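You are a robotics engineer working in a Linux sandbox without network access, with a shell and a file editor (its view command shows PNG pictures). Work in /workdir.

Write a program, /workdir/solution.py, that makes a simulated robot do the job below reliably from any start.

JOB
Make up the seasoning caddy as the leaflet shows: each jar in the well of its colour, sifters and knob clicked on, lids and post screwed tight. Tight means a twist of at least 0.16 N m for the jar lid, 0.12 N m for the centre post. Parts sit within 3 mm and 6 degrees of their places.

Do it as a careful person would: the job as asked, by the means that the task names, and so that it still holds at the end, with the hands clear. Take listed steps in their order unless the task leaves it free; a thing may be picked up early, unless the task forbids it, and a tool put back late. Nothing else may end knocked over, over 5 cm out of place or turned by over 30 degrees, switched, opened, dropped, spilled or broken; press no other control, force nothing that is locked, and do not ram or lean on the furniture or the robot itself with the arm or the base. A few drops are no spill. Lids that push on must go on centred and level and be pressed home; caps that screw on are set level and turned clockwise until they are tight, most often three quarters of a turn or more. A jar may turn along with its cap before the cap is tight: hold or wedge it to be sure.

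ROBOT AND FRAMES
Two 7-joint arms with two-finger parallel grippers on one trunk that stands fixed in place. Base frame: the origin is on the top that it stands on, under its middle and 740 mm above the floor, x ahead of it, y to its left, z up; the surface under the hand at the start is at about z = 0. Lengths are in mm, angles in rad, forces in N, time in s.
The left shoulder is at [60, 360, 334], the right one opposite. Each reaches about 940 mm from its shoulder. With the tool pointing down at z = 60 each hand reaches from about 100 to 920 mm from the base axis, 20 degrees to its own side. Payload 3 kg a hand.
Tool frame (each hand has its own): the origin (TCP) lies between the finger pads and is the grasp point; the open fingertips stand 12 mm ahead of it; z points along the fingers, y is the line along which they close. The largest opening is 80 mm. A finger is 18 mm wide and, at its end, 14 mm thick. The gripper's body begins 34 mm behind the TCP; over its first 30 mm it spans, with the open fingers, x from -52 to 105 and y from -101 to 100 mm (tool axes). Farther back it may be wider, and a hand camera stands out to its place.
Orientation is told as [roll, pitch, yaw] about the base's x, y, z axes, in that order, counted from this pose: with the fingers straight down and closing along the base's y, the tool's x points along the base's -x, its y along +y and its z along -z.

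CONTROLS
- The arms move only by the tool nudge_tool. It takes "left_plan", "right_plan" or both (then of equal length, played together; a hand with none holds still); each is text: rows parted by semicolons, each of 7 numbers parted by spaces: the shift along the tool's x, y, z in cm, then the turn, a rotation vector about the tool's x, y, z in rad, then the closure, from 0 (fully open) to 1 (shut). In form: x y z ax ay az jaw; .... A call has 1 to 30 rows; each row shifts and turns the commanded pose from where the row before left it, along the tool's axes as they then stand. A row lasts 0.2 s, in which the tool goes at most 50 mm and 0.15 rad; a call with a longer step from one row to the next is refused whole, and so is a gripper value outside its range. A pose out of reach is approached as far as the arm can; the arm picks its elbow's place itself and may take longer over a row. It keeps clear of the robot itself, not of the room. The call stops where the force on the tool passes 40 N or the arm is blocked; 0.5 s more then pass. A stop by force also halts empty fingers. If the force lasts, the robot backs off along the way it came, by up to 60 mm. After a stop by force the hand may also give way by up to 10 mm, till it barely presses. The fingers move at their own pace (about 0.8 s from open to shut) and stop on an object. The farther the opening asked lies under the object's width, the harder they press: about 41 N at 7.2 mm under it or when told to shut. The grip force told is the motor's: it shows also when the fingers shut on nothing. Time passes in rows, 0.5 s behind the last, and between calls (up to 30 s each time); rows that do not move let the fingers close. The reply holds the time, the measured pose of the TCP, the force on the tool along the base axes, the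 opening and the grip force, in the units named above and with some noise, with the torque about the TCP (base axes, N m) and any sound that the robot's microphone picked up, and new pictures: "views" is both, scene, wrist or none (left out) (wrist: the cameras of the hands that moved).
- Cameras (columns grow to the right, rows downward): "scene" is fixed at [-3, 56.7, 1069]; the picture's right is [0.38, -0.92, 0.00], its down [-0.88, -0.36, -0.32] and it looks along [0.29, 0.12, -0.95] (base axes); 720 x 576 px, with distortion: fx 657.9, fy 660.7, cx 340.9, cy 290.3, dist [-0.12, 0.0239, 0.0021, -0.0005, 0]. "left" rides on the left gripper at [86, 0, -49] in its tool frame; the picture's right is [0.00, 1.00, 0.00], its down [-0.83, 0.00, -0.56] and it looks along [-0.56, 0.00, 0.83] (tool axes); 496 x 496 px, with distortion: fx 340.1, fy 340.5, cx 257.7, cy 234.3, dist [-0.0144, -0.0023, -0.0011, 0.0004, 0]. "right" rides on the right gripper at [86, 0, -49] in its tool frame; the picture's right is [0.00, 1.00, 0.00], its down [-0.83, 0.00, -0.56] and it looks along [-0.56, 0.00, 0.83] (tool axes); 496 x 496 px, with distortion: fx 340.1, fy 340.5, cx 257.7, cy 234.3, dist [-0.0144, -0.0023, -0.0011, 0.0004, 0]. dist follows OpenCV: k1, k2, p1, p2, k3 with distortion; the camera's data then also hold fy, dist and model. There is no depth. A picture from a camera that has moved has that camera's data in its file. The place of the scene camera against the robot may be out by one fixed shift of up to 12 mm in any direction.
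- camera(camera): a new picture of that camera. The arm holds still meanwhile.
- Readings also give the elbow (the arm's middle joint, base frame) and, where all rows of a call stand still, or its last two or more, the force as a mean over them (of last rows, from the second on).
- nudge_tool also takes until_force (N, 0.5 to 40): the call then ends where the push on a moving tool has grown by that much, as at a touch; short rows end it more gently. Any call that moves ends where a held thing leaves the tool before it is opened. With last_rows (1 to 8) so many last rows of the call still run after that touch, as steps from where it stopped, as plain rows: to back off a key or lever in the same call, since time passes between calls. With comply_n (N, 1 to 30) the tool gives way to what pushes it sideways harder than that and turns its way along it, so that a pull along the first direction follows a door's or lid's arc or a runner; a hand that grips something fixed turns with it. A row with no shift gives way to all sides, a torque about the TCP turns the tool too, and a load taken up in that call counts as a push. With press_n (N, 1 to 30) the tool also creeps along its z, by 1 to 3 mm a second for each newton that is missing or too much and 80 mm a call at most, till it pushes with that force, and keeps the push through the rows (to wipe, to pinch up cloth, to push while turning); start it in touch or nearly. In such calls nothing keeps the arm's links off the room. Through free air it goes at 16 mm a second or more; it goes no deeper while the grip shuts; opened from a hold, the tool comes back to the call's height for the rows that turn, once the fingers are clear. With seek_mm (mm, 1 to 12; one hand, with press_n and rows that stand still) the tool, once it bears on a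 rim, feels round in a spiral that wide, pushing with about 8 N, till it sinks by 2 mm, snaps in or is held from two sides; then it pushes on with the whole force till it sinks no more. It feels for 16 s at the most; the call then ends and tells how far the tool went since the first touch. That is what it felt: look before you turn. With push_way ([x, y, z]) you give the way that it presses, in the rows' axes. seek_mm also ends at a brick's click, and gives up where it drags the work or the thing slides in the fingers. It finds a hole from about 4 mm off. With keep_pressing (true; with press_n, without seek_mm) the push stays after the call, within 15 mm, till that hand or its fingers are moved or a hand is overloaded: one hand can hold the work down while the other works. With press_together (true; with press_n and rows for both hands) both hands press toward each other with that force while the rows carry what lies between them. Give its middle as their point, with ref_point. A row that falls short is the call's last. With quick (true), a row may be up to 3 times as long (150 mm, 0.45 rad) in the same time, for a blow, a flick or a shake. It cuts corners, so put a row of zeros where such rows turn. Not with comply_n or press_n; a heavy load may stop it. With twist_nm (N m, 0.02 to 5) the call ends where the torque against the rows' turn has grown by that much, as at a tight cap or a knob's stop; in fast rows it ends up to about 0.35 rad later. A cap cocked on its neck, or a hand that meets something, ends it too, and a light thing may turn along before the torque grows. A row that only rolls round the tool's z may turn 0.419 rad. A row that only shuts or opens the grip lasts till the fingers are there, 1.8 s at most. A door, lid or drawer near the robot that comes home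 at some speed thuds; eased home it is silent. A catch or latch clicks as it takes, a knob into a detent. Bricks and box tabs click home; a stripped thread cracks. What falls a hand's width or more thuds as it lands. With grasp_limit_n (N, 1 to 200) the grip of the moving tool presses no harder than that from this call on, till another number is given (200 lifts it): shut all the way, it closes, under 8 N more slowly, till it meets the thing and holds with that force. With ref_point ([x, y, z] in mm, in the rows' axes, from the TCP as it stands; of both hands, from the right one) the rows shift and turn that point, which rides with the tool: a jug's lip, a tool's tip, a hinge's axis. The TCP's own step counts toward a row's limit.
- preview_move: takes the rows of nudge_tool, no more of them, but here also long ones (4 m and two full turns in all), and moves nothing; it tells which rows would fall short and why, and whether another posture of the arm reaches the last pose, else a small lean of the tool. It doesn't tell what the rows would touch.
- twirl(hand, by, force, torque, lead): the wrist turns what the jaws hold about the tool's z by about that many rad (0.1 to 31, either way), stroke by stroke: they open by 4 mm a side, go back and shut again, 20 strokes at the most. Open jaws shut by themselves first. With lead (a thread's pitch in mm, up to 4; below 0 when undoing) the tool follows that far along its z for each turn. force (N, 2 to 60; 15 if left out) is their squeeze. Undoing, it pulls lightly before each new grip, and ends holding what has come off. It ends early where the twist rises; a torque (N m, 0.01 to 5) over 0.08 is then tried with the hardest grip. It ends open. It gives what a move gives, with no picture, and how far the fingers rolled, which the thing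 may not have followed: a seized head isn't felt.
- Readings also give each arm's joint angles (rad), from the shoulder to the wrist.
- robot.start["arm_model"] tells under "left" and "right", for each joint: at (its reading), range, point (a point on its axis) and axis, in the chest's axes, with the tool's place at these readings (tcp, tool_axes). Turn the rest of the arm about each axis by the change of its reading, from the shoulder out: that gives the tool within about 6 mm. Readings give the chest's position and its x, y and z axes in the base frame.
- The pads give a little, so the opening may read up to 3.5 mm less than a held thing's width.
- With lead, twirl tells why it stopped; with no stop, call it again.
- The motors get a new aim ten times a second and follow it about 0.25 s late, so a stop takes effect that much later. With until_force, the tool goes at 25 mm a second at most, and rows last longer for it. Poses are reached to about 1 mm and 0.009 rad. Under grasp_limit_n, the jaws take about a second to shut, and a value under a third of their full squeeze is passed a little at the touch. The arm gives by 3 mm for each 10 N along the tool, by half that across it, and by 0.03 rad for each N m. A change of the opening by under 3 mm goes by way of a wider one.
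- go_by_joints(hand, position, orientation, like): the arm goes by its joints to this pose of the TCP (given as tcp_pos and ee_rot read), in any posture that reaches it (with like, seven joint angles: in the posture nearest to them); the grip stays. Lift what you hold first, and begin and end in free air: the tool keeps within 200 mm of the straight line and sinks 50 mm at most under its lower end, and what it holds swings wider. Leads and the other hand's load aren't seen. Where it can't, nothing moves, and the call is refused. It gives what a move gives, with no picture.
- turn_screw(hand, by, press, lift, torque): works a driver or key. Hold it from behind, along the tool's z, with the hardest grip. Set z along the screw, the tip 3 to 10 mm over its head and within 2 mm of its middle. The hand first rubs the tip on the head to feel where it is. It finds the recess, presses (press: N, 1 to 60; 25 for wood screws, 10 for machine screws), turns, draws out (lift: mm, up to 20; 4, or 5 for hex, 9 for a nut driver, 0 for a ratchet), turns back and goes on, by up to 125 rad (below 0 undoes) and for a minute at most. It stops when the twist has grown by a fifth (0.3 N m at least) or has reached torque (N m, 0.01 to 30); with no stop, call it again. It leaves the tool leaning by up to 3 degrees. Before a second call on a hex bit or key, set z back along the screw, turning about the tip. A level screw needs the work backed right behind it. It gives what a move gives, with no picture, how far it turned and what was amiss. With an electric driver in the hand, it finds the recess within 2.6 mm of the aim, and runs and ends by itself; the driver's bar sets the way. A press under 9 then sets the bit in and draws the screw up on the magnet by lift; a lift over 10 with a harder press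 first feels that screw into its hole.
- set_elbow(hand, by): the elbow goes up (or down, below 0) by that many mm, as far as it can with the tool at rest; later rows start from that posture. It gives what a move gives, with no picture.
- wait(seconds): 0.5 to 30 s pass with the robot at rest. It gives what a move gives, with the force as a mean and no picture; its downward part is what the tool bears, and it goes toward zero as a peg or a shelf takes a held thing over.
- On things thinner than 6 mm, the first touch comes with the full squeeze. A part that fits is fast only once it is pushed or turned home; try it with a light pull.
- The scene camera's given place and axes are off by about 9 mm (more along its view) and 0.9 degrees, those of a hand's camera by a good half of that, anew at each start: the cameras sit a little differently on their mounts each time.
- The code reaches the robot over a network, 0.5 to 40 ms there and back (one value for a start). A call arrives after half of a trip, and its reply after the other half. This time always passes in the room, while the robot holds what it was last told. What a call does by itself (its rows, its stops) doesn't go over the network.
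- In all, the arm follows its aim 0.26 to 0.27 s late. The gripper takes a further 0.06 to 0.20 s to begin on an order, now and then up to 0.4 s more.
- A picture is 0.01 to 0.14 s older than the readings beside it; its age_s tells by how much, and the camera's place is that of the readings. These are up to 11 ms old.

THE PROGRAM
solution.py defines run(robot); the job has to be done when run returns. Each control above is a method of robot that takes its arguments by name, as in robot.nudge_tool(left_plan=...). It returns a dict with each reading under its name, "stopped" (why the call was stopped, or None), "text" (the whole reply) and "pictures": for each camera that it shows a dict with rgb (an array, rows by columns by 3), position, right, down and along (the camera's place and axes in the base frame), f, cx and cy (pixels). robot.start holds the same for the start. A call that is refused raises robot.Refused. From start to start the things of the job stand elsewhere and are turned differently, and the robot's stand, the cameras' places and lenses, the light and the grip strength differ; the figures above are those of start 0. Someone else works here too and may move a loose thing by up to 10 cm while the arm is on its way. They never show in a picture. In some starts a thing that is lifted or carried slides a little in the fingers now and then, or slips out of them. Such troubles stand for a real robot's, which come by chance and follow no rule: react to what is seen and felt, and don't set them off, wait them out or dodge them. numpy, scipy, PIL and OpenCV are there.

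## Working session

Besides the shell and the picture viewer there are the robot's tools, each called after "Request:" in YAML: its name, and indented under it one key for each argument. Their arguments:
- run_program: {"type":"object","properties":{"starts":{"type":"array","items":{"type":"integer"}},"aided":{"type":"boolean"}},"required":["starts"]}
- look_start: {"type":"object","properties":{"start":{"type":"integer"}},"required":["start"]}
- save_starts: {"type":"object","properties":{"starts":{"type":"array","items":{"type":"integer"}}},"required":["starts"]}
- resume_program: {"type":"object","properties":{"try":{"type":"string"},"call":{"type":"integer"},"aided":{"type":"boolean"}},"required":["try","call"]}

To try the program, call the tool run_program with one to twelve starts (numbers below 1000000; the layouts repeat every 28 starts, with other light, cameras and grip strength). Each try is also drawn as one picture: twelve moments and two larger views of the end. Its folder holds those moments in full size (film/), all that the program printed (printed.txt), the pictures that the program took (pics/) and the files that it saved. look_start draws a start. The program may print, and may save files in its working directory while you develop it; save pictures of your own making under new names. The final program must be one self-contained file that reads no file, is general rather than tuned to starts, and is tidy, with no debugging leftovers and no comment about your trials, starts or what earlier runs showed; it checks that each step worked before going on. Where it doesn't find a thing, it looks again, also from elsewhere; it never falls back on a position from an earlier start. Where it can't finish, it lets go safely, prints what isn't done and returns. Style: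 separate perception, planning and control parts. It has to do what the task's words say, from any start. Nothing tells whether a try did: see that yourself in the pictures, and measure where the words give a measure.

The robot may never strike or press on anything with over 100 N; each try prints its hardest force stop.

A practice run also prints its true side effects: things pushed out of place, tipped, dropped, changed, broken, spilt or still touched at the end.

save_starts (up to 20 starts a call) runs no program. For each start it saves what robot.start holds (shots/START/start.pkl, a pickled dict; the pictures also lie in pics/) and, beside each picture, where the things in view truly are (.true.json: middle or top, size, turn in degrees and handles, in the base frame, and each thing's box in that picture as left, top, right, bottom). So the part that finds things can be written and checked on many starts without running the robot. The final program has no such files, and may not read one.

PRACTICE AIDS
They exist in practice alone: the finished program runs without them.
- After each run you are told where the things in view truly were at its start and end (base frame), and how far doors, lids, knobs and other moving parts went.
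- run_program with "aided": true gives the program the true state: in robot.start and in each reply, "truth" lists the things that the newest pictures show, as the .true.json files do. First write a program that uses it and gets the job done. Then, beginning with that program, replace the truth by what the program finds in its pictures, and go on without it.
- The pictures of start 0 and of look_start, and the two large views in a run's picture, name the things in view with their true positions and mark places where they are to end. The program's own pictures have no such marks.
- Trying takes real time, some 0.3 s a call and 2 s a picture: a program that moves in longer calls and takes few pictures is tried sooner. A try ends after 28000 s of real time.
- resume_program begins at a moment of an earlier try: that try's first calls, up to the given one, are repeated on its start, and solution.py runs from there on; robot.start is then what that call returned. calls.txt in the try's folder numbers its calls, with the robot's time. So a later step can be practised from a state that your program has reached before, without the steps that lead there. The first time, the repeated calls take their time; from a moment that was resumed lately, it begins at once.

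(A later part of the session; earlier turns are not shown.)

```bash
cd /workdir && cat src/s1_shapes.py src/s2a_view.py
```

```text
# ======================================================================================================
# The parts
# ======================================================================================================

COLOURS = ("red", "yellow", "green", "purple", "blue")      # anticlockwise round the caddy
WELL_CIRCLE, WELL_HALF, WELL_FLOOR, CADDY_TOP = 72.0, 22.8, 10.0, 27.9


def rounded_square(points, half, corner):
    """Signed distance of points from a square with rounded corners; a circle if `corner` equals `half`."""
    beyond = abs(points[..., :2]) - np.asarray(half - corner)[..., None]
    return length(np.maximum(beyond, 0)) + np.minimum(beyond.max(-1), 0) - corner


def circle(height, radius):
    corners = int(1.6 * radius) + 5
    return place(rot_z(np.arange(corners) * TURN / corners), np.array([[radius, 0, height]]))[:, 0]


class Shape:
    """A solid of stacked rings, sampled into coloured patches and into edges.

    A ring is (z, half width, corner radius or None if round, sharp, material up to the next ring); they
    run from the middle of the foot outwards, up, and in to the middle of the top.
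    """

    SIDES = 40

    def __init__(self, rings):
        sizes, sharp, materials = [], [], []
        for ring, after in zip(rings, rings[1:] + rings[-1:]):
            first, last = (np.array([z, half, corner or half]) for z, half, corner, *_ in (ring, after))
            steps = int(length((last - first)[:2]) / 7) + 1
            sizes += list(np.linspace(first, last, steps + 1)[:-1])
            sharp += [ring[3]] + [False] * (steps - 1)
            materials += [ring[4]] * steps
        z, half, corner = np.array(sizes).T[..., None]
        outer = np.flatnonzero(half > 1e-6)
        self.profile = [values[outer, 0] for values in (z + 1e-4 * np.arange(len(z))[:, None], half, corner)]
        self.height, self.half_width = z.max(), half.max()
        self.square, self.bore = bool((corner < half).any()), 0.0
        levels = np.linspace(0, self.height, int(self.height / 8) + 3)[1:-1]
        self.balls = np.c_[levels[:, None] * UP, np.interp(levels, *self.profile[:2]) * (1.2 if self.square else 1.03)]

        angle = np.arange(self.SIDES) * TURN / self.SIDES
        outward, radius = np.c_[np.cos(angle), np.sin(angle)], half + 0 * angle
        for _ in range(8):
            radius = radius - rounded_square(radius[..., None] * outward, half, corner)
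        mesh = np.dstack([radius[..., None] * outward, z + 0 * angle])
        beside = np.roll(mesh, -1, 1)
        faces = np.cross(beside[1:] - mesh[:-1], mesh[1:] - beside[:-1]) / 2
        normals = unit(faces)
        chosen = grid(range(len(faces)), range(self.SIDES)).sum(1) % 3 == 0
        self.points = ((mesh + beside)[:-1] + (mesh + beside)[1:]).reshape(-1, 3)[chosen] / 4
        self.areas = 3 * faces.reshape(-1, 3)[chosen]
        self.materials = np.repeat(materials[:-1], self.SIDES)[chosen]
        self.cloud = mesh[outer].reshape(-1, 3)

        along_rings = [mesh[1:-1], beside[1:-1], normals[:-1], normals[1:]]
        across_rings = [mesh[:-1], mesh[1:], normals, np.roll(normals, 1, 1)]
        self.edges = np.concatenate([np.stack(e, 2).reshape(-1, 4, 3) for e in (along_rings, across_rings)])
        self.sharp = np.r_[np.repeat(sharp[1:-1], self.SIDES), np.zeros(normals[..., 0].size, bool)]

    def mark(self, corners, side=UP):
        """Adds the outline of something level that is seen from one side, above or below."""
        for first, second in zip(corners, np.roll(corners, -1, 0)):
            ends = np.linspace(first, second, int(length(second - first) / 6) + 2)
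            self.edges = np.concatenate([self.edges, [[a, b, side, side] for a, b in zip(ends, ends[1:])]])
            self.sharp = np.r_[self.sharp, np.ones(len(ends) - 1, bool)]

    def hollow_out(self, bore, *circles):
        """Opens the foot to a radius; the circles (height, radius) are what shows through it."""
        self.bore = bore + 0.1
        for height, radius in ((0, bore), *circles):
            self.mark(circle(height, radius), -UP)

    def keep_edges(self, chosen):
        self.edges, self.sharp = self.edges[chosen], self.sharp[chosen]

    def paint(self, points, area, material):
        """Adds level patches of another material."""
        self.points = np.concatenate([self.points, points])
        self.areas = np.concatenate([self.areas, np.tile(UP * area / len(points), (len(points), 1))])
        self.materials = np.r_[self.materials, [material] * len(points)]

    def contains(self, points, skin):
        """Whether points lie deeper than `skin` inside."""
        z = points[..., 2]
        half, corner = (np.interp(z + skin, self.profile[0], sizes) for sizes in self.profile[1:])
        return (rounded_square(points, half, corner) < -skin) & (z > skin) & (z < self.height - skin)

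    def hides(self, points, rays):
        """Whether the shape itself is in the way of rays that leave these points on it."""
        solid = self.contains(points[:, None] + rays[:, None] * np.geomspace(2, 140, 16)[:, None], 0.3).any(1)
        at_foot = points - rays * points[:, 2:] / np.minimum(rays[:, 2:], -1e-6)
        in_hollow = (rays[:, 2] < 0) & (length(points[:, :2]) < self.bore)
        return np.where(in_hollow, length(at_foot[:, :2]) > self.bore, solid)


def jar_shape(colour):
    spice = colour + " spice"
    return Shape([(0, 0, None, False, spice), (0, 20, 4, False, spice), (1.5, 21.6, 5, False, spice),
                  (33, 21.9, 5, True, colour), (66.3, 21.9, 5, True, spice), (74, 21.3, 5, False, spice),
                  (81, 18.2, None, False, "glass"), (82.3, 19.5, None, False, "glass"),
                  (87.6, 19.1, None, False, "glass"), (90.3, 17.2, None, False, "glass"),
                  (95.4, 17.1, None, True, "glass"), (95.4, 15, None, False, spice), (95.4, 0, None, False, spice)])


def turned_shape(*bands, sharp=()):
    """A round solid from bands of a material and its pairs of height and radius; `sharp` pairs are creases."""
    return Shape([(*pair, None, pair in sharp, material) for material, *pairs in bands for pair in pairs])


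def well_pose(colour):
    """Where a jar stands in the caddy's frame."""
    return rot_z(COLOURS.index(colour) * TURN / 5) @ shift([WELL_CIRCLE, 0, WELL_FLOOR])


def caddy_shape():
    shape = turned_shape(("wood", (0, 0), (0, 112.7), (CADDY_TOP, 112.7), (CADDY_TOP, 3), (40, 3), (40, 0)))
    shape.points, shape.areas, shape.materials = shape.points[:0], shape.areas[:0], shape.materials[:0]
    shape.keep_edges(length(shape.edges[:, 0, :2]) < 4)
    balls = grid(np.arange(-108, 109, 9), np.arange(-108, 109, 9), [CADDY_TOP - 5], [6.5])
    shape.balls = balls[length(balls[:, :2]) < 108]
    square, top = np.array([[1, 1, 0], [-1, 1, 0], [-1, -1, 0], [1, -1, 0]]), CADDY_TOP - WELL_FLOOR
    for colour in COLOURS:
        well = well_pose(colour)
        shape.mark(place(well, square * WELL_HALF + [0, 0, top]))
        shape.mark(place(well, square * [5, 17, 0] + [31, 0, top]))
        shape.paint(place(well, grid([-14, -5, 5, 14], [-14, -5, 5, 14], [3])), 1400, colour)
        shape.paint(place(well, grid([29, 33], [-12, 0, 12], [top])), 340, colour)
    return shape


def sifter_shape():
    """Its side lies in shade, so only the rims and the middle hole count as edges."""
    shape = turned_shape(("white", (0, 0)), ("shade", (0, 19.2)), ("white", (7.3, 19.4), (8.6, 18.6), (8.6, 0)),
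                         sharp=[(7.3, 19.4)])
    shape.keep_edges(shape.edges[:, 0, 2] > 6)
    shape.mark(circle(8.6, 2))
    shape.mark(circle(0, 19.2), -UP)
    shape.hollow_out(17.4, (7.2, 2))
    return shape


def lid_shape():
    shape = turned_shape(("black", (0, 0), (0, 23.5), (20.6, 22.3), (20.6, 0)), sharp=[(0, 23.5), (20.6, 22.3)])
    shape.hollow_out(21.2, (18.6, 20))
    return shape


KNOB_CREASES = [(0, 7.8), (0, 13.8), (4.6, 19.2), (13.3, 19.1)]
SHAPES = {
    "caddy": caddy_shape(),
    "sifter": sifter_shape(),
    "lid": lid_shape(),
    "post": turned_shape(("brown", (0, 0), (0, 17), (6, 17), (8.2, 11), (125.3, 10.9)),
                         ("steel", (125.3, 6), (135.5, 5.9), (136.5, 4.5), (136.5, 0)), sharp=[(125.3, 10.9)]),
    "knob": turned_shape(("hole", (0, 0)), ("brown", *KNOB_CREASES, (20, 18.8), (24, 15.9), (27, 8.8), (28.6, 3),
                                            (29, 0)), sharp=KNOB_CREASES),
    **{colour + " jar": jar_shape(colour) for colour in COLOURS}}
NEEDED = {**{name: 1 for name in SHAPES}, "sifter": 5, "lid": 5}


@dataclass(eq=False)
class Part:
    name: str
    pose: np.ndarray
    sights: list = field(default_factory=list)      # views, with depth pictures, of it where it is now
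    base: "Part" = None                             # what it is mounted on
    turned: float = 0.0                             # how far it has been screwed on
    slack: bool = False                             # on its thread, but not tight yet

    @property
    def shape(self):
        return SHAPES[self.name]

    @property
    def kind(self):
        return self.name.split()[-1]

    @property
    def middle(self):
        return place(self.pose, UP[None] * self.shape.height / 2)[0]

    @property
    def stands(self):
        return lean(self.pose) < 1e-3

    @property
    def lies(self):
        """Whether it is a long part on its side."""
        return self.kind in ("jar", "post") and lean(self.pose) > 0.8

    @property
    def upturned(self):
        return self.pose[2, 2] < -0.5

    @property
    def floor(self):
        return self.cloud()[:, 2].min()

    def cloud(self):
        return place(self.pose, self.shape.cloud)

    def balls(self):
        return carry_balls(self.pose, self.shape.balls)

    def stack(self):
        """This part and all that it is mounted on, from the top down."""
        return [self] + (self.base.stack() if self.base else [])


@dataclass(eq=False)
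class Seat:
    """Where a part of some name belongs."""
    name: str
    base: Part
    offset: np.ndarray

    @property
    def pose(self):
        return self.base.pose @ self.offset


def seats_for(kind, parts):
    """The seats for one kind of part on what is mounted so far."""
    base_kind, height = {"jar": ("caddy", 0), "sifter": ("jar", 89.0), "lid": ("sifter", -10.0),
                         "post": ("caddy", CADDY_TOP), "knob": ("post", 125.4)}[kind]
    bases = [part for part in parts if part.kind == base_kind and part.stack()[-1].kind == "caddy"]
    if kind == "jar":
        return [Seat(colour + " jar", base, well_pose(colour)) for base in bases for colour in COLOURS]
    return [Seat(kind, base, shift(UP * height)) for base in bases]


# ======================================================================================================
# Perception: pictures
# ======================================================================================================

def given_pose(picture):
    pose = shift(picture["position"])
    axes = np.stack([picture[axis] for axis in ("right", "down", "along")], 1)
    pose[:3, :3] = Rotation.from_matrix(axes).as_matrix()
    return pose


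@dataclass(eq=False)
class Camera:
    """What is learnt about one hand's camera."""
    mount: np.ndarray                                               # its given pose in the tool frame
    error: np.ndarray = field(default_factory=lambda: np.zeros(6))  # how it really sits, as a twist
    cast: np.ndarray = None                                         # the table's hue as it shows it
    dazzled: bool = False                                           # much of what it shows is burnt out


class View:
    """One picture of a hand's camera, freed of distortion; `tool` is the hand's pose at the time."""

    def __init__(self, picture, camera, tool):
        self.camera, self.given = camera, tool @ camera.mount
        self.focal = np.array([picture["f"], picture.get("fy", picture["f"])])
        self.centre = np.array([picture["cx"], picture["cy"]])
        matrix = np.diag([*self.focal, 1])
        matrix[:2, 2] = self.centre
        self.size = np.array(picture["rgb"].shape[1::-1])
        maps = cv2.initUndistortRectifyMap(matrix, np.array(picture.get("dist", np.zeros(5)), float), None, matrix,
                                           self.size.tolist(), cv2.CV_32FC1)
        self.rgb = cv2.remap(np.ascontiguousarray(picture["rgb"], np.uint8), *maps, cv2.INTER_CUBIC,
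                             borderMode=cv2.BORDER_REPLICATE)
        self.fixed_depth = np.full(self.size[::-1] // 2 + 1, np.inf, np.float32)

    @property
    def pose(self):
        return self.given @ twist(self.camera.error)

    def pixels(self, seen):
        """Pixels of points in the camera's frame, and whether they are in the picture."""
        pixels = seen[..., :2] / np.maximum(seen[..., 2:], 1) * self.focal + self.centre
        inside = ((pixels > 3) & (pixels < self.size - 4)).all(-1) & (seen[..., 2] > 20)
        return np.where(inside[..., None], pixels, 0), inside

    def depth_with(self, balls):
        """A half-size picture of how far off the robot and these balls are."""
        centres = place(inverse(self.pose), balls[:, :3])
        depth = np.full_like(self.fixed_depth, np.inf)
        for index in np.argsort(-centres[:, 2]):
            (x, y, z), radius = centres[index], balls[index, 3]
            if z > radius + 5 and max(abs(x), abs(y)) < z + 2 * radius:
                squared = z * z - radius * radius
                centre = (np.array([x, y]) * z / squared * self.focal + self.centre) / 2
                size, stretch = self.focal[0] / 2 * radius / np.sqrt(squared), np.sqrt(1 + (x * x + y * y) / squared)
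                cv2.ellipse(depth, (centre, (2 * size * stretch, 2 * size), np.degrees(np.arctan2(y, x))), z, -1)
        return np.minimum(depth, self.fixed_depth)

    def shows(self, seen, depth):
        """Pixels of points in the camera's frame, and whether nothing in the depth picture hides them."""
        pixels, inside = self.pixels(seen)
        column, row = np.moveaxis((pixels / 2 + 0.5).astype(int), -1, 0)
        return pixels, inside & (seen[..., 2] < depth[row, column])

    def rays(self, pixels):
        return unit(np.c_[(pixels - self.centre) / self.focal, np.ones(len(pixels))])


# ======================================================================================================
# Perception: exact poses from edges, and how the cameras sit
# ======================================================================================================

CAMERA_SPREAD = np.array([5, 5, 5, 0.008, 0.008, 0.008])


def visible_edges(shape, pose, view, depth):
    """The outline and the creases of a shape as a view shows them: ends in the camera's frame."""
    to_camera = inverse(view.pose) @ pose
    eye = inverse(to_camera)[:3, 3]
    middles = shape.edges[:, :2].mean(1)
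    rays = unit(eye - middles)
    facing = np.einsum("nki,ni->nk", shape.edges[:, 2:], rays)
    index = np.flatnonzero((facing.prod(1) < 0) | shape.sharp & (facing.max(1) > 0.15))
    index = index[~shape.hides(middles[index], rays[index])]
    index = index[view.shows(place(to_camera, middles[index]), depth)[1]]
    return place(to_camera, shape.edges[index, 0]), place(to_camera, shape.edges[index, 1])


def edge_misses(view, first, second, reach):
    """Looks across each edge for the nearest clear step in colour.

    Returns the edges' middles, how each one's pixel offset grows with a shift of it, the offsets, weights.
    """
    middles = (first + second) / 2
    pixels = view.pixels(middles)[0]
    along = (second[:, :2] / second[:, 2:] - first[:, :2] / first[:, 2:]) * view.focal
    weights = np.minimum(length(along) / 5, 1)
    along = unit(along)
    across = along[:, ::-1] * [1, -1]
    offsets = np.arange(-reach - 1.5, reach + 1.6, 0.5)
    spots = pixels[:, None] + offsets[:, None] * across[:, None]
    profile = sum(cv2.remap(view.rgb, (spots + side * along[:, None]).astype(np.float32), None, cv2.INTER_LINEAR,
                            borderMode=cv2.BORDER_REPLICATE).astype(np.float32) for side in (-1.2, 0, 1.2)) / 3
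    profile = ndimage.gaussian_filter1d(profile, 1.0, axis=1)
    steps = (profile[:, 2:] - profile[:, :-2]) / (profile.mean((1, 2), keepdims=True) + 12)
    strength = length(steps) + 1.5 * length(steps - steps.mean(2, keepdims=True))
    before, here, after = strength[:, :-2], strength[:, 1:-1], strength[:, 2:]
    offsets = offsets[2:-2]
    merit = np.sqrt(here) * ((here >= before) & (here >= after)) * np.exp(-(offsets / (reach + 0.5)) ** 2)
    best = np.arange(len(merit)), merit.argmax(1)
    before, here, after = before[best], here[best], after[best]
    misses = offsets[best[1]] + 0.25 * (after - before) / np.maximum(2 * here - before - after, 1e-6)
    clarity = np.clip((here - 0.03) / 0.12, 0, 1) * (merit[best] > 0)
    slope = across * view.focal / middles[:, 2:]
    slope = np.c_[slope, -(slope * middles[:, :2]).sum(1) / middles[:, 2]]
    return middles, slope, np.where(clarity > 0, misses, reach), weights, clarity


def fit_edges(sightings, spreads, cameras=(), reaches=(5, 4, 3, 2, 2)):
    """Moves parts, and the given cameras on their mounts, until the parts' edges lie on those in the pictures.

    `sightings` maps each part to pairs of a view and its depth picture.  `spreads` maps each part to a
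    6 x 6 matrix whose columns are the shifts and turns (base axes, about its middle) that it may well make.
    Returns for each part how much of its edges was found, from 0 to 1.
    """
    parts, cameras = list(sightings), list(cameras)
    moved = np.r_[np.zeros(6 * len(parts)), *[camera.error / CAMERA_SPREAD for camera in cameras]]
    for reach in reaches:
        normal, pull, support = np.eye(len(moved)), -moved, {}
        for index, part in enumerate(parts):
            found, total = 0.0, 1.0
            for view, depth in sightings[part]:
                first, second = visible_edges(part.shape, part.pose, view, depth)
                if not len(first):
                    continue
                middles, slope, misses, weights, clarity = edge_misses(view, first, second, reach)
                found += weights @ (clarity * np.exp(-(misses / 1.2) ** 2))
                total += weights.sum()
                pose, rows = view.pose, np.zeros((len(misses), len(moved)))
                outer = slope @ pose[:3, :3].T
                lever = place(pose, middles) - part.middle
                rows[:, 6 * index:6 * index + 6] = np.c_[outer, np.cross(lever, outer)] @ spreads[part]
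                if view.camera in cameras:
                    start = 6 * (len(parts) + cameras.index(view.camera))
                    rows[:, start:start + 6] = -np.c_[slope, np.cross(middles, slope)] * CAMERA_SPREAD
                weights = weights * clarity / (1 + (misses / (0.3 * reach)) ** 2)
                normal += rows.T @ (rows * weights[:, None])
                pull += rows.T @ (weights * misses)
            support[part] = found / total
        step = np.linalg.solve(normal, pull)
        moved += step
        for part, change in zip(parts, step.reshape(-1, 6)):
            part.pose = about(part.middle, twist(spreads[part] @ change)) @ part.pose
        for camera, change in zip(cameras, step.reshape(-1, 6)[len(parts):]):
            camera.error = camera.error + change * CAMERA_SPREAD
    return support


def matched_rays(views):
    """Rows of two views' indices and the rays along which both see the same speck of texture."""
    sift, matcher, features, rows = cv2.SIFT_create(500, contrastThreshold=0.02), cv2.BFMatcher(), [], []
    for view in views:
        grey = cv2.cvtColor(view.rgb, cv2.COLOR_RGB2GRAY)
        clear = cv2.resize(np.uint8(view.fixed_depth > 200), grey.shape[::-1])
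        keys, descriptors = sift.detectAndCompute(np.uint8(np.clip(75 * np.log(grey / 8 + 0.75), 0, 255)), clear)
        features.append((view.rays(np.array([key.pt for key in keys]).reshape(-1, 2) - 0.25), descriptors))
    for i, j in zip(*np.triu_indices(len(views), 1)):
        apart = length(views[i].given[:3, 3] - views[j].given[:3, 3])
        if 30 < apart < 600 and min(len(features[i][0]), len(features[j][0])) > 1:
            for best, second in matcher.knnMatch(features[i][1], features[j][1], k=2):
                if best.distance < 0.75 * second.distance:
                    rows.append([i, j, *features[i][0][best.queryIdx], *features[j][0][best.trainIdx]])
    return np.array(rows).reshape(-1, 8)


def align_cameras(views, cameras):
    """A first measure of how the cameras sit: rays to the same speck must meet."""
    rows = matched_rays(views)
    given = np.array([view.given for view in views])
    owner = [cameras.index(view.camera) for view in views]

    def meet(errors):
        poses = given @ twist(errors.reshape(-1, 6) * CAMERA_SPREAD)[owner]
        first, second = poses[rows[:, 0].astype(int)], poses[rows[:, 1].astype(int)]
        one = np.einsum("nij,nj->ni", first[:, :3, :3], rows[:, 2:5])
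        other = np.einsum("nij,nj->ni", second[:, :3, :3], rows[:, 5:])
        base, normal = second[:, :3, 3] - first[:, :3, 3], np.cross(one, other)
        ranges = np.array([(np.cross(base, ray) * normal).sum(1) for ray in (other, one)])
        ranges /= (normal ** 2).sum(1) + 1e-9
        return views[0].focal[0] * (base * unit(normal)).sum(1) / np.maximum(np.hypot(*ranges), 1), ranges

    def doubts(errors, scale):
        misses = meet(errors)[0] / scale
        return np.r_[np.sign(misses) * np.sqrt(np.log1p(misses ** 2)), 1.5 * errors]

    errors = np.zeros(6 * len(cameras))
    misses, ranges = meet(errors)
    rows = rows[(abs(misses) < 15) & ((ranges > 80) & (ranges < 900)).all(0)]
    for scale in (4, 1.5, 0.5, 0.3):
        errors = least_squares(doubts, errors, args=[scale]).x
    for camera, error in zip(cameras, errors.reshape(-1, 6)):
        camera.error = error * CAMERA_SPREAD
```

```bash
cd /workdir && cat src/s2b_colour.py src/s2c_table.py src/s2d_parts.py
```

```text
# ======================================================================================================
# Perception: colours
# ======================================================================================================

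# Hue (degrees) and saturation in the plane of log(R/G), log(B/G); their scatter along and across; the log
# of the brightness against the surroundings, and its scatter.
MATERIALS = {
    "wood": (-57, 0.42, 0.06, 0.018, 0.0, 0.16), "beige": (-62, 0.22, 0.035, 0.014, 0.0, 0.16),
    "teal": (-170, 0.42, 0.05, 0.035, 0.0, 0.16), "paper": (-58, 0.08, 0.045, 0.02, 0.1, 0.35),
    "white": (-61, 0.08, 0.045, 0.03, 0.55, 0.25), "black": (-49, 0.1, 0.09, 0.07, -0.8, 0.4),
    "brown": (-47, 0.52, 0.11, 0.035, -0.75, 0.32), "glass": (-59, 0.16, 0.07, 0.03, 0.05, 0.4),
    "steel": (-49, 0.14, 0.14, 0.03, -0.3, 0.5), "hole": (-47, 0.45, 0.25, 0.08, -1.5, 0.45),
    "shade": (-61, 0.12, 0.1, 0.08, -0.2, 0.6),
    "red": (-13, 0.95, 0.3, 0.11, -0.4, 0.4), "red spice": (-20, 0.75, 0.3, 0.09, -0.4, 0.4),
    "yellow": (-78, 1.3, 0.45, 0.08, -0.1, 0.3), "yellow spice": (-64, 0.95, 0.35, 0.09, -0.2, 0.3),
    "green": (-124, 0.73, 0.25, 0.14, -0.4, 0.4), "green spice": (-90, 0.45, 0.15, 0.08, -0.4, 0.4),
    "purple": (46, 0.58, 0.22, 0.11, -0.45, 0.35), "purple spice": (-66, 0.34, 0.08, 0.035, -0.05, 0.4),
    "blue": (113, 0.45, 0.19, 0.08, -0.4, 0.35), "blue spice": (-50, 0.18, 0.08, 0.045, -0.7, 0.4),
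}
FLOORS = ("wood", "beige", "teal")


def tint(material):
    hue, saturation = MATERIALS[material][:2]
    return saturation * np.array([np.cos(np.radians(hue)), np.sin(np.radians(hue))])


def chroma(rgb):
    logs = np.log(cv2.GaussianBlur(rgb.astype(np.float32), (0, 0), 0.7) + 4)
    return logs[..., ::2] - logs[..., 1:2]


def burnt_out(rgb):
    """Which channels have had more light than they can tell."""
    return cv2.GaussianBlur(rgb, (0, 0), 0.7) > 248


def colour_cast(views):
    """How far a camera's colours are off: roughly going by the grey fingers, then exactly by the table's wood."""
    hues = np.concatenate([chroma(view.rgb)[::6, ::6].reshape(-1, 2) for view in views])
    sound = np.concatenate([~burnt_out(view.rgb)[::6, ::6].any(2).ravel() for view in views])
    fingers = np.concatenate([view.fixed_depth[:-1:3, :-1:3].ravel() < 105 for view in views])
    cast, hues = np.median(hues[fingers & sound], 0) - tint("paper"), hues[sound] - tint("wood")
    for reach in (0.12, 0.1, 0.08, 0.06, 0.06):
        cast = np.r_[hues[length(hues - cast) < reach], [cast]].mean(0)
    return cast


@lru_cache(maxsize=40)
def colour_features(view):
    """For every second pixel its chroma, its brightness against the surroundings and its burnt channels."""
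    pose = view.pose
    distance = np.clip(pose[2, 3] / max(-pose[2, 2], 0.3), 160, 600)
    grey = cv2.GaussianBlur(view.rgb, (0, 0), 0.7)[::2, ::2].mean(2)
    around = cv2.medianBlur(np.uint8(grey), 2 * int(28 * view.focal[0] / distance) + 1)
    hues, burnt = chroma(view.rgb)[::2, ::2] - view.camera.cast, burnt_out(view.rgb)[::2, ::2]
    hues[burnt.all(2)] = tint("white")
    return np.float32(hues), np.float32(np.log((grey + 4) / (around + 4.0))), burnt & ~burnt.all(2, keepdims=True)


def likelihood(features, material, use_brightness=True):
    """How likely a material is to look like each pixel.  A burnt channel may have had any light that suits it."""
    (hues, lightness, burnt), (*_, along, across, brightness, scatter) = features, MATERIALS[material]
    misses, spread = hues - np.float32(tint(material)), np.full(lightness.shape, along * across, np.float32)
    partly = np.nonzero(burnt[..., 0] | burnt[..., 1] | burnt[..., 2])
    excess = np.insert(misses[partly], 1, 0, 1)
    excess = np.where(burnt[partly], excess.max(1, keepdims=True, initial=0), excess)
    misses[partly] = excess[:, ::2] - excess[:, 1:2]
    spread[partly] *= (0.002 / (along * across)) ** (burnt[partly].sum(1) / 2)
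    x, y = unit(tint(material))
    squares = ((misses @ np.float32([[x / along, -y / across], [y / along, x / across]])) ** 2).sum(2)
    if use_brightness:
        squares += ((lightness - brightness) / scatter) ** 2
    return (1 + squares / 6) ** -4.5 / (16 * spread * (scatter if use_brightness else 0.4))


@lru_cache(maxsize=40)
def background(view):
    return sum(likelihood(colour_features(view), floor) for floor in FLOORS) / 3 + 0.05


@lru_cache(maxsize=400)
def evidence(view, material):
    """From -1 to 1: whether each pixel shows this material rather than a floor, another label or anything else."""
    features = colour_features(view)
    rivals = [likelihood(features, colour) for colour in COLOURS if material in COLOURS and colour != material]
    odds = likelihood(features, material) / sum(rivals, background(view))
    return np.float16(np.clip(np.log(odds + 1e-6) / 2.5, -1, 1))


@lru_cache(maxsize=40)
def floor_shares(view):
    """For each pixel the chance that it shows wood, beige or teal, whatever the shade."""
    chances = np.dstack([likelihood(colour_features(view), name, False) for name in (*FLOORS, "paper")])
    return np.float16(chances[..., :3] / (chances.sum(2, keepdims=True) + 0.3))


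def sample(view, depth, seen, image):
    """A half-size image's values at points in the camera's frame, and which of the points are in sight."""
    pixels, shown = view.shows(seen, depth)
    column, row = np.moveaxis((pixels / 2 + 0.5).astype(int), -1, 0)
    return image[row, column], shown


def colour_score(shape, poses, sights):
    """For each pose: the visible area (mm2, over all views) weighed by its evidence, and that area itself."""
    score, area = np.zeros((2, len(poses)))
    for view, depth in sights:
        to_camera = np.float32(inverse(view.pose) @ poses)
        seen = place(to_camera, np.float32(shape.points))
        facing = -np.einsum("pni,pni->pn", np.float32(shape.areas) @ to_camera[:, :3, :3].swapaxes(1, 2), unit(seen))
        for material in set(shape.materials):
            chosen = shape.materials == material
            values, shown = sample(view, depth, seen[:, chosen], evidence(view, material))
            weights = np.maximum(facing[:, chosen], 0) * shown
            score += (weights * values).sum(1)
            area += weights.sum(1)
    return score, area


def climb(score, poses, spread, rng, settle=None, rounds=6, keep=5, brood=14):
    """The best pose found by varying the best ones again and again; `spread` is in base axes."""
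    values = score(poses)
    for scale in 0.65 ** np.arange(rounds):
        best = np.argsort(-values)[:keep]
        parents = np.repeat(poses[best], brood, 0)
        centres = shift(parents[:, :3, 3])
        young = centres @ twist(rng.normal(size=(len(parents), 6)) * spread * scale) @ inverse(centres) @ parents
        young = settle(young) if settle else young
        poses, values = np.concatenate([poses[best], young]), np.r_[values[best], score(young)]
    return poses[values.argmax()], values.max()


# ======================================================================================================
# Perception: the table, its boards, the walls and the leaflets
# ======================================================================================================

BOARD = 8.0                                 # thickness of the cutting boards
PAGE_HALF, PAGE_SLOPE, STAND_DEPTH = 210.0, np.array([139.0, 0, 264]), 193.0


class TableMap:
    """A plan of the table: which floor each cell has, as far as it has been seen."""

    STEP = 8.0
    XS, YS = np.arange(-140, 1000, STEP), np.arange(-1200, 1300, STEP)

    def __init__(self):
        self.cells = grid(self.XS, self.YS, [BOARD / 2])
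        self.sums = np.zeros((len(self.cells), 4))

    def add(self, view, depth):
        shares, shown = sample(view, depth, place(inverse(view.pose), self.cells), floor_shares(view))
        weights = shown * (length(self.cells - view.pose[:3, 3]) < 800)
        self.sums += np.c_[shares, np.ones(len(shares))] * weights[:, None]

    def floors(self):
        """For each cell the index of its floor, or -1."""
        shares = self.sums[:, :3] / np.maximum(self.sums[:, 3:], 1)
        return np.where(shares.sum(1) > 0.5, shares.argmax(1), -1).reshape(len(self.XS), -1)

    def extent(self):
        """How far the table is known to go: back, left and right."""
        wood = ndimage.binary_opening(self.floors() == 0, np.ones((5, 5))) & (self.XS[:, None] > 100)
        xs, ys = self.XS[wood.sum(1) > 14], self.YS[wood[self.XS < 480].sum(0) > 10]
        return (xs.max(), ys.max(), ys.min()) if len(xs) and len(ys) else (0.0, 0.0, 0.0)

    def heights(self):
        """The floor's height in each cell.  A board is a rectangle, whatever stands on it."""
        back, left, _ = self.extent()
        floors = np.where((self.XS[:, None] < back - 30) & (self.YS < left - 30), self.floors(), -1)
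        mask = np.zeros(floors.shape, np.uint8)
        for floor in (1, 2):
            patches, count = ndimage.label(ndimage.binary_opening(floors == floor, np.ones((4, 4))))
            if count:
                largest = patches == 1 + np.bincount(patches.ravel())[1:].argmax()
                corners = cv2.boxPoints(cv2.minAreaRect(np.float32(np.argwhere(largest)[:, ::-1])))
                cv2.fillConvexPoly(mask, np.round(corners).astype(np.int32), 1)
        return BOARD * mask

    def lookup(self, plan, points):
        index = np.round((points[..., :2] - [self.XS[0], self.YS[0]]) / self.STEP).astype(int)
        return plan[tuple(np.moveaxis(np.clip(index, 0, np.array(plan.shape) - 1), -1, 0))]


def leaflet_points(pose):
    page = grid(np.linspace(0, 1, 28), np.linspace(-PAGE_HALF, PAGE_HALF, 39))
    sides = grid(np.linspace(0, STAND_DEPTH, 17), [-PAGE_HALF, -150, 150, PAGE_HALF], np.arange(0, 265, 12))
    behind = (sides[:, 0] >= sides[:, 2] * PAGE_SLOPE[0] / PAGE_SLOPE[2]) & (
        (abs(sides[:, 1]) < PAGE_HALF) | (sides[:, 2] == 0))
    return place(pose, np.r_[page[:, :1] * PAGE_SLOPE + page[:, 1:] * [0, 1, 0], sides[behind]])


def find_leaflets(views, extent, rng):
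    """Poses (middle of the front foot, x pointing back) of the leaflets on their stands."""
    def outline(margin):
        rise, half = np.linspace(0.03, 0.9, 12)[:, None] * PAGE_SLOPE, PAGE_HALF - margin
        foot = grid([margin], np.linspace(-200, 200, 24), [1.9 * max(margin, 0)])
        return np.r_[foot, rise + [0, half, 0], rise - [0, half, 0]]

    def score(poses, margins):
        total = np.zeros(len(poses))
        for view in views:
            to_camera = np.float32(inverse(view.pose) @ poses)
            bare = 1 - floor_shares(view).sum(2, dtype=np.float32)
            for margin in margins:
                inner, shown = sample(view, view.fixed_depth, place(to_camera, outline(margin)),
                                      evidence(view, "paper") > 0)
                outer, also = sample(view, view.fixed_depth, place(to_camera, outline(-margin)), bare)
                total += ((inner * (1 - outer) - 0.5 * (1 - inner)) * (shown & also)).sum(1) / len(margins)
        return total

    back, left, right = extent
    x, y, yaw = grid(np.arange(340, back - 150, 40), np.arange(right, left - 150, 50), [-0.5, -0.25, 0, 0.25, 0.5]).T
    starts = shift(np.c_[x, y, 0 * x]) @ rot_z(yaw)
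    rough, found = score(starts, [30]), []
    for _ in range(3):
        if not len(rough) or rough.max() < -1e5:
            break
        pose, _ = climb(partial(score, margins=[8, 24]), starts[np.argsort(-rough)[:12]], [20, 25, 0, 0, 0, 0.12],
                        rng, rounds=4, brood=10)
        pose, value = climb(partial(score, margins=[3, 6]), pose[None], [6, 8, 0, 0, 0, 0.03], rng, rounds=4, brood=8)
        rough[abs(starts[:, 1, 3] - pose[1, 3]) < 2 * PAGE_HALF] = -1e6
        if value > 20 and all(abs(pose[1, 3] - other[1, 3]) > 400 for other in found):
            found.append(pose)
    return found


def find_clutter(sights, extent):
    """Points of low things that are no known part: no view shows a floor there, and some show a thing."""
    back, left, right = extent
    points = grid(np.arange(-60, back - 15, 10), np.arange(right + 15, left - 15, 10), np.arange(8, 130, 15))
    free, filled = np.zeros((2, len(points)))
    for view, depth in sights:
        floor = cv2.dilate(floor_shares(view).sum(2, dtype=np.float32), np.ones((2, 2))) > 0.25
        kinds = np.where(np.isfinite(depth[:len(floor), :floor.shape[1]]), 0, np.where(floor, 1, 2))
        kind, shown = sample(view, depth, place(inverse(view.pose), points), kinds)
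        free += shown & (kind == 1)
        filled += shown & (kind == 2)
    solid = ((filled >= 2) & (filled > 4 * free)).reshape(len(np.unique(points[:, 0])), -1, 9)
    patches, _ = ndimage.label(solid, np.ones((3, 3, 3)))
    grounded = np.flatnonzero(np.bincount(patches[..., :2].ravel())[1:] >= 5) + 1
    return points[np.isin(patches, grounded).ravel()]


# ======================================================================================================
# Perception: finding the parts
# ======================================================================================================

ANY_WAY = np.diag([5, 5, 4, 0.15, 0.15, 0.15])
SLIDING = np.diag([4, 4, 0.1, 0, 0, 0.1])
FROM_AFAR, FROM_CLOSE = (4, 3, 3, 2, 2), (10, 7, 5, 3, 2, 2)     # pixels within which edges are sought


def resting_ways(name, tumbled):
    """The turns in which a loose part may lie, in groups that look alike; upright comes first.

    A lid or sifter lies otherwise only if it has tumbled.
    """
    kind = name.split()[-1]
    ways = [rot_z(np.arange(3 if SHAPES[name].square else 1) * np.pi / 6)]
    lying = rot_z(np.arange(20) * TURN / 20) @ rot_y(np.pi / 2)
    if kind in ("jar", "post"):
        ways.append(lying)
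    if kind == "knob":
        ways += [rot_x([np.pi]), *lying[::2, None]]
    if kind in ("lid", "sifter") and tumbled:
        ways += [rot_x([np.pi])] + [lying[:10], lying[10:]] * (kind == "lid")
    return ways


def likely_places(name, sights, cells, expected):
    """Where in a plan of cells (rows, columns, xyz) the colours of a part show; clear and near places first."""
    material, heights = {"sifter": ("white", [12]), "lid": ("black", [20]), "knob": ("brown", [18]),
                         "post": ("brown", [16, 70]), "caddy": ("purple", [20])}.get(
        name, (name.split()[0], [25, 52]))
    peaks = []
    for height in heights:
        points = cells.reshape(-1, 3) + UP * height
        total, seen = np.zeros((2, len(points)))
        for view, depth in sights:
            values, shown = sample(view, depth, place(inverse(view.pose), points), evidence(view, material))
            total += (1 + values) * shown
            seen += shown
        plan = ndimage.gaussian_filter((total / (seen + 0.5)).reshape(cells.shape[:2]), 1.0)
        best = (plan == ndimage.maximum_filter(plan, 9)) & (plan > 0.55)
        peaks += zip(plan[best], cells[best, :2])
    places = []
    for _, cell in sorted(peaks, key=lambda peak: length(peak[1] - expected[:2]) / 700 - peak[0]):
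        if all(length(cell - other) > 22 for other in places):
            places.append(cell)
    return places


def in_sight(point, sights, most):
    """The nearest of the sights that show a point; those of a dazzled camera only for want of others."""
    seen = [place(inverse(view.pose), point[None]) for view, _ in sights]
    order = sorted(range(len(sights)), key=lambda index: length(seen[index][0]))
    showing = [sights[i] for i in order if sights[i][0].shows(seen[i] * 0.85, sights[i][1])[1][0]]
    clear = [(view, depth) for view, depth in showing if not view.camera.dazzled]
    return (clear if len(clear) > 1 else showing)[:most]


def is_close(view, part):
    return length(view.pose[:3, 3] - part.middle) < 330


def search_pose(name, starts, sights, floors, rng):
    """The pose of a loose part, near one of the starts, that its colours support best."""
    shape = SHAPES[name]
    centre = shift(UP * shape.height / 2)

    def drop(poses, heights=floors):
        lowest = (poses[:, 2, :3] @ (shape.cloud[::2] - centre[:3, 3]).T).min(1) + poses[:, 2, 3]
        return shift((np.clip(lowest, min(heights), max(heights)) - lowest)[:, None] * UP) @ poses

    def score(poses):
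        return colour_score(shape, poses @ inverse(centre), sights)[0]

    rocking, starts = 0.04 if name == "post" else 0.1, drop(starts @ centre, floors[:1])
    return climb(score, starts, [5, 5, 4, rocking, rocking, 0.15], rng, drop)[0] @ inverse(centre)


def grade(part, sights, spread, reaches):
    """Fits a part to its edges.  Returns how well edges and colours bear it out: above 0 it is there.

    The edges in the hollow of an upturned cap are faint, so it gets an allowance.
    """
    support = fit_edges({part: sights}, {part: spread}, reaches=reaches)[part]
    names = [name for name in SHAPES if name.endswith(part.kind)]
    scores = {name: colour_score(SHAPES[name], part.pose[None], sights) for name in names}
    (score,), (area,) = scores[part.name]
    mistaken = any(other > score + 0.1 * area for (other,), _ in scores.values())
    return support + 0.6 * score / (area + 300) - 0.58 - mistaken + 0.12 * (part.upturned and part.shape.bore > 0)


def best_fit(name, poses, sights, spread, reaches):
    """The best of the fits that begin at these poses: its grade and the part."""
    parts = [Part(name, pose) for pose in poses]
    return max(((grade(part, sights, spread, reaches), part) for part in parts), key=lambda fit: fit[0])


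def face_up(part):
    """Of the directions (base axes) in which a part's flat faces look, the one that is nearest to up."""
    axes = part.pose[:3, :3].T if part.shape.square else part.pose[:3, 2:3].T
    return max(np.r_[axes, -axes], key=lambda axis: axis[2])


def levelled(part, floor, ray):
    """The pose of a part laid flat on a floor; its middle moves along a ray."""
    flat = about(part.middle, turned_onto(face_up(part), UP)) @ part.pose
    return shift(ray * (floor - place(flat, part.shape.cloud)[:, 2].min()) / ray[2]) @ flat


def at_rest(part):
    """The pose in which a part ends that is let go on a level floor."""
    return part.pose if part.lies else levelled(part, part.floor, UP)


def settle(part, floors, reaches):
    """Fits a loose part to its sights, flat on one of the floors unless it clearly leans.  Returns its grade.

    The round knob hardly shows a lean, so at a board's edge it is never taken to be level.
    """
    ray = part.middle - part.sights[0][0].pose[:3, 3]
    rises = [0] + [floor - part.floor for floor in floors if abs(floor - part.floor) > 2]
    value, free = best_fit(part.name, [shift(ray * rise / ray[2]) @ part.pose for rise in rises], part.sights,
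                           ANY_WAY, reaches)
    slant, ball = np.arccos(min(face_up(free)[2], 1)), part.kind == "knob"
    if slant < 0.6 and not (ball and len(floors) > 1):
        level = best_fit(part.name, [levelled(free, floor, ray) for floor in floors], part.sights, SLIDING,
                         reaches[-4:])
        if slant < (0.6 if ball else 0.2 if len(floors) == 1 else 0.07) or level[0] > value - 0.06:
            value, free = level
    part.pose = free.pose
    return value


def identify(name, spot, sights, floors, tumbled, rng):
    """The best fit of a loose part of this name near a spot: its grade and the part."""
    sights, fits = in_sight(np.r_[spot, 25], sights, 6), [(-np.inf, None)]
    for way, turns in enumerate(resting_ways(name, tumbled) if sights else []):
        along = np.arange(-48, 49, 16) if name == "post" and way else [0]
        aside = np.arange(-24, 25, 8) if name.endswith("jar") else [-8, 0, 8]
        starts = (turns[:, None] @ shift(grid([0], [0], along) - UP * SHAPES[name].height / 2)).reshape(-1, 4, 4)
        starts = shift(grid(aside, aside, [0]) + [*spot, 0])[:, None] @ starts
        part = Part(name, search_pose(name, starts.reshape(-1, 4, 4), sights, floors, rng), sights)
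        value = settle(part, floors, FROM_CLOSE if is_close(sights[0][0], part) else FROM_AFAR)
        fits.append((value - 0.05 * bool(way), part))
    return max(fits, key=lambda fit: fit[0])


def search_caddy(starts, members, sights, rng):
    """The caddy's pose that the colours support best; `members` pairs shapes with their poses in its frame."""
    def score(poses):
        return sum(colour_score(shape, poses @ offset, sights)[0] for shape, offset in members)

    rough = np.concatenate([score(chunk) for chunk in np.array_split(starts, len(starts) // 500 + 1)])
    return climb(score, starts[np.argsort(-rough)[:12]], [6, 6, 0, 0, 0, 0.1], rng, rounds=7)[0]
```

```bash
cd /workdir && cat src/s2e_scene.py; grep -l -i "crack" runs/04*/log.txt; cat mk.sh
```

```text
# ======================================================================================================
# Perception: all that is known of the scene
# ======================================================================================================

NEAR_WALLS = np.array([700.0, 540.0])       # back and left: counted as walls till more table is seen
IN_FINGERS = np.diag([2.5, 0.3, 2.5, 0.015, 0.08, 0.015])


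class Scene:
    """The table, the parts and the other things on it."""

    def __init__(self, robot_balls, rng):
        self.rng, self.table, self.parts = rng, TableMap(), []
        taken = (robot_balls[:, :2] + robot_balls[:, 3:]).max(0) + 20
        self.near_walls = np.maximum(NEAR_WALLS, taken)
        self.walls = np.r_[self.near_walls, 0]
        self.floor = self.table.heights()
        self.leaflets = self.clutter = np.zeros((0, 3))

    @property
    def caddy(self):
        return next((part for part in self.parts if part.name == "caddy"), None)

    def lacking(self, name):
        return NEEDED[name] - sum(part.name == name for part in self.parts)

    def loose(self, name):
        return [part for part in self.parts if part.name == name and not part.base]

    def open_seats(self, kind):
        return [seat for seat in seats_for(kind, self.parts)
                if not any(part.name == seat.name and part.base is seat.base for part in self.parts)]

    def pile(self, part):
        """A part and all that is mounted on it, from the bottom up."""
        return sorted((other for other in self.parts if part in other.stack()), key=lambda other: len(other.stack()))

    def slack_parts(self):
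        return [part for part in self.parts if part.slack]

    def points(self, without=()):
        """Points on everything that stands on the table."""
        return np.concatenate([self.leaflets, self.clutter] + [p.cloud() for p in self.parts if p not in without])

    def sights(self, views, without=()):
        balls = np.concatenate([np.zeros((0, 4))] + [part.balls() for part in self.parts if part not in without])
        return [(view, view.depth_with(balls)) for view in views]

    def over_caddy(self, points, inset=0.0):
        return length(points[..., :2] - self.caddy.pose[:2, 3]) < self.caddy.shape.half_width - inset

    def floors_near(self, point, reach=32):
        """The heights on which a loose part may stand about here, the likeliest first."""
        if self.over_caddy(point):
            return np.array([CADDY_TOP] if self.over_caddy(point, 60) else [CADDY_TOP, WELL_FLOOR])
        return np.unique(self.table.lookup(self.floor, point[:2] + reach * grid([-1, 0, 1], [-1, 0, 1])))

    def free_spots(self, without=()):
        """Middles of level, empty patches of the table, and how far the nearest thing is from each."""
        (back, left, right), cells, patch = self.table.extent(), self.table.cells[:, :2], np.ones((11, 11))
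        seen = ndimage.binary_erosion(ndimage.binary_closing(self.table.floors() >= 0, patch), patch)
        level = ndimage.minimum_filter(self.floor, 11) == ndimage.maximum_filter(self.floor, 11)
        inside = ((cells > [100, right + 100]) & (cells < [back - 130, left - 130])).all(1)
        spots = np.c_[cells, self.floor.ravel()][(seen & level).ravel() & inside]
        return spots, cKDTree(np.r_[self.points(without), STAND][:, :2]).query(spots[:, :2])[0]

    def move(self, part, pose):
        """Gives a part a new pose; what is mounted on it goes along."""
        motion = pose @ inverse(part.pose)
        for other in self.pile(part):
            other.pose = motion @ other.pose

    def map_table(self, views):
        """Takes the cameras' colour casts, the table's plan and its walls from these views."""
        for cached in (colour_features, background, evidence, floor_shares):
            cached.cache_clear()
        for camera in {view.camera for view in views}:
            own = [view for view in views if view.camera is camera]
            camera.cast = colour_cast(own)
            camera.dazzled = np.mean([burnt_out(view.rgb).any(2).mean() for view in own]) > 0.3
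        self.table = TableMap()
        for view in views:
            self.table.add(view, view.fixed_depth)
        self.walls = np.maximum(np.r_[self.near_walls, -np.inf], self.table.extent())
        self.floor = self.table.heights()

    def map_leaflets(self, views):
        poses = find_leaflets(views, self.table.extent(), self.rng)
        self.leaflets = np.concatenate([np.zeros((0, 3))] + [leaflet_points(pose) for pose in poses])
        for view in views:
            view.fixed_depth = view.depth_with(balls_at(self.leaflets, 8))

    def map_clutter(self, views):
        self.clutter = find_clutter(self.sights(views), self.table.extent())
        self._clear_clutter(self.parts)

    def _clear_clutter(self, parts):
        """Forgets the clutter that these parts account for."""
        for part in parts:
            self.clutter = self.clutter[cKDTree(part.cloud()[:, :2]).query(self.clutter[:, :2])[0] > 24]

    def _cells(self, around, reach):
        back, left, right = self.table.extent()
        low, high = np.array([-60, right]), np.array([back, left])
        if around is not None:
            low, high = np.maximum(low, around[:2] - reach), np.minimum(high, around[:2] + reach)
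        xs, ys = (np.arange(first, max(last, first + 12), 6) for first, last in zip(low, high))
        cells = grid(xs, ys, [0]).reshape(len(xs), -1, 3)
        if self.caddy:
            cells[self.over_caddy(cells, 4), 2] = CADDY_TOP - BOARD / 2
        return cells

    def find_caddy(self, views):
        """Looks for the caddy anywhere in these views; tells whether it is there."""
        sights, best = self.sights(views), (0.0, None)
        for spot in likely_places("caddy", sights, self._cells(None, 0), np.array([300, 0]))[:8]:
            starts = shift(np.r_[spot, 0]) @ rot_z(np.arange(36) * TURN / 36) @ inverse(well_pose("purple"))
            starts[:, 2, 3], near = 0, in_sight(np.r_[spot, 25], sights, 6)
            caddy = Part("caddy", search_caddy(starts, [(SHAPES["caddy"], np.eye(4))], near, self.rng), near)
            best = max(best, (grade(caddy, near, SLIDING, FROM_AFAR), caddy), key=lambda fit: fit[0])
        self.parts += [best[1]] if best[1] else []
        return best[1] is not None

    def refind_caddy(self, views, reach):
        """Looks for the caddy, with its jars, within `reach` of its last place; tells whether it is there."""
        caddy = self.caddy
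        jars = [part for part in self.parts if part.base is caddy and part.kind == "jar"]
        members = [(part.shape, inverse(caddy.pose) @ part.pose) for part in [caddy] + jars]
        steps = np.arange(-reach, reach + 1, 12)
        x, y, yaw = grid(steps, steps, np.linspace(-1, 1, 7) * reach / 200).T
        sights = self.sights(views, self.pile(caddy))
        self.move(caddy, search_caddy(shift(np.c_[x, y, 0 * x]) @ caddy.pose @ rot_z(yaw), members, sights, self.rng))
        caddy.sights = self.sights(views, [caddy])
        fitted = Part("caddy", caddy.pose)
        value = grade(fitted, caddy.sights, SLIDING, FROM_CLOSE)
        self.move(caddy, fitted.pose)
        return value > 0

    def has_room_for(self, part):
        """Whether a loose part can be where it was fitted."""
        on_leaflet = (length(self.leaflets[:, :2] - part.middle[:2]) < 8).any()
        return not (on_leaflet or under_stand(part.middle) or any(overlap(part, other) for other in self.parts))

    def find(self, name, views, around=None, reach=0.0, tumbled=True):
        """Looks for the lacking loose parts of a name, anywhere or within `reach` of a place.

        The farther from the caddy something lies, the better it has to match to count as a part of its kit.
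        """
        sights, fits, lacking = self.sights(views), [], self.lacking(name)
        expected = self.caddy.middle if around is None else around
        for spot in likely_places(name, sights, self._cells(around, reach), expected)[:lacking + 9]:
            if sum(value > 0.5 for value, _ in fits) >= lacking:
                break
            value, part = identify(name, spot, sights, self.floors_near(spot), tumbled, self.rng)
            if part and self.has_room_for(part):
                value -= max(0, length(part.middle - self.caddy.middle) - 620) / 400
                rivals = [fit for fit in fits if overlap(part, fit[1])]
                if all(value > fit[0] for fit in rivals):
                    fits = [fit for fit in fits if fit not in rivals] + [(value, part)]
        found = [part for value, part in sorted(fits, key=lambda fit: -fit[0])[:lacking] if value > 0.15]
        self.parts += found
        self._clear_clutter(found)
        return found

    def confirm(self, part, view):
        """Whether a close view shows a part about where it is believed to be; if so it refines the pose.

        A loose part has to match the better, the less the view is backed by earlier ones.  A loose cap may
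        turn out to be the other way up.
        """
        sights, fixed = self.sights([view], part.stack()[:-1] or [part]), part.base or part is self.caddy
        floors, flipped = self.floors_near(part.middle), part.pose @ shift(UP * part.shape.height) @ rot_x(np.pi)

        def fit(trial, reaches):
            return grade(trial, trial.sights, SLIDING, reaches) if fixed else settle(trial, floors, reaches)

        trial, rival = (Part(part.name, pose, sights) for pose in (part.pose, flipped))
        value = fit(trial, FROM_CLOSE)
        if part.shape.bore and not fixed and (better := fit(rival, FROM_CLOSE)) > value + 0.03:
            part.pose, trial, value = flipped, rival, better
        ray, offset = unit(part.middle - view.pose[:3, 3]), trial.middle - part.middle
        change = length(offset - ray * (offset @ ray) / 2)          # one view tells distance but poorly
        backed = sum(is_close(earlier, part) for earlier, _ in part.sights) > 1 and change < 5
        needed = 0 if fixed or backed else 0.5 if change > 3 or part.kind == "knob" else 0.2
        if value < needed - 0.2 * (trial.upturned and part.kind == "sifter"):
            return False
        if part.sights and change < (1.5 if fixed else 5):
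            trial.sights = sights + part.sights[:3]
            fit(trial, FROM_AFAR)
        if not part.shape.square and part is not self.caddy:
            trial.pose[:3, :3] = (turned_onto(part.pose[:3, 2], trial.pose[:3, 2]) @ part.pose)[:3, :3]
        part.sights = trial.sights
        self.move(part, trial.pose)
        return True

    def is_gone(self, part, views):
        """Whether all of these views clearly fail to show a mounted part in its place."""
        return all(grade(Part(part.name, part.pose), [sight], SLIDING, FROM_CLOSE) < -0.12
                   for sight in self.sights(views, part.stack()[:-1]))

    def calibrate(self, views, cameras):
        """Refines how the cameras sit, together with the places of the level parts."""
        parts = [part for part in self.parts if part.stands and part.kind in ("caddy", "sifter", "lid")]
        by_camera = [[view for view in views if view.camera is camera] for camera in cameras]
        for part in parts:
            part.sights = [sight for own in by_camera for sight in in_sight(part.middle, self.sights(own, [part]), 5)]
        for _ in range(2):
            fit_edges({part: part.sights for part in parts}, {part: SLIDING for part in parts}, cameras)
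        for part in self.parts:
            if part is not self.caddy:
                part.sights = in_sight(part.middle, self.sights(views, [part]), 5) or part.sights
                settle(part, self.floors_near(part.middle), FROM_AFAR)


def overlap(part, other):
    """Whether two fits claim the same room."""
    return other.shape.contains(place(inverse(other.pose), part.cloud()), 2).mean() > 0.1 or (
        length(part.middle - other.middle) < 20)


def held_pose(name, pose, view, tool, may_have_slid=True):
    """Where a view shows a part that was last held at this pose; both poses are in the tool frame.

    If it isn't clearly there, it may have slid down between the pads or swung round them.
    """
    spread, fits = np.kron(np.eye(2), tool[:3, :3]) @ IN_FINGERS, []
    down = unit(-tool[2, :3] * [1, 0, 1])
    for slide, swing in product(np.arange(0, SHAPES[name].height / 3 + 4, 5), (0, 0.25, -0.25)):
        part = Part(name, tool @ rot_y(swing) @ shift(slide * down) @ pose)
        support = fit_edges({part: [(view, view.fixed_depth)]}, {part: spread}, reaches=FROM_CLOSE)[part]
        fits.append((support - 0.15 * bool(fits), inverse(tool) @ part.pose))
        if fits[0][0] > 0.75 or not may_have_slid:
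            break
    return max(fits, key=lambda fit: fit[0])[1]
#!/bin/sh
cd /workdir; cat src/s*.py > solution.py; [ "$1" = dev ] && cat dev/tail.py >> solution.py; python -m py_compile solution.py && wc -l solution.py
```

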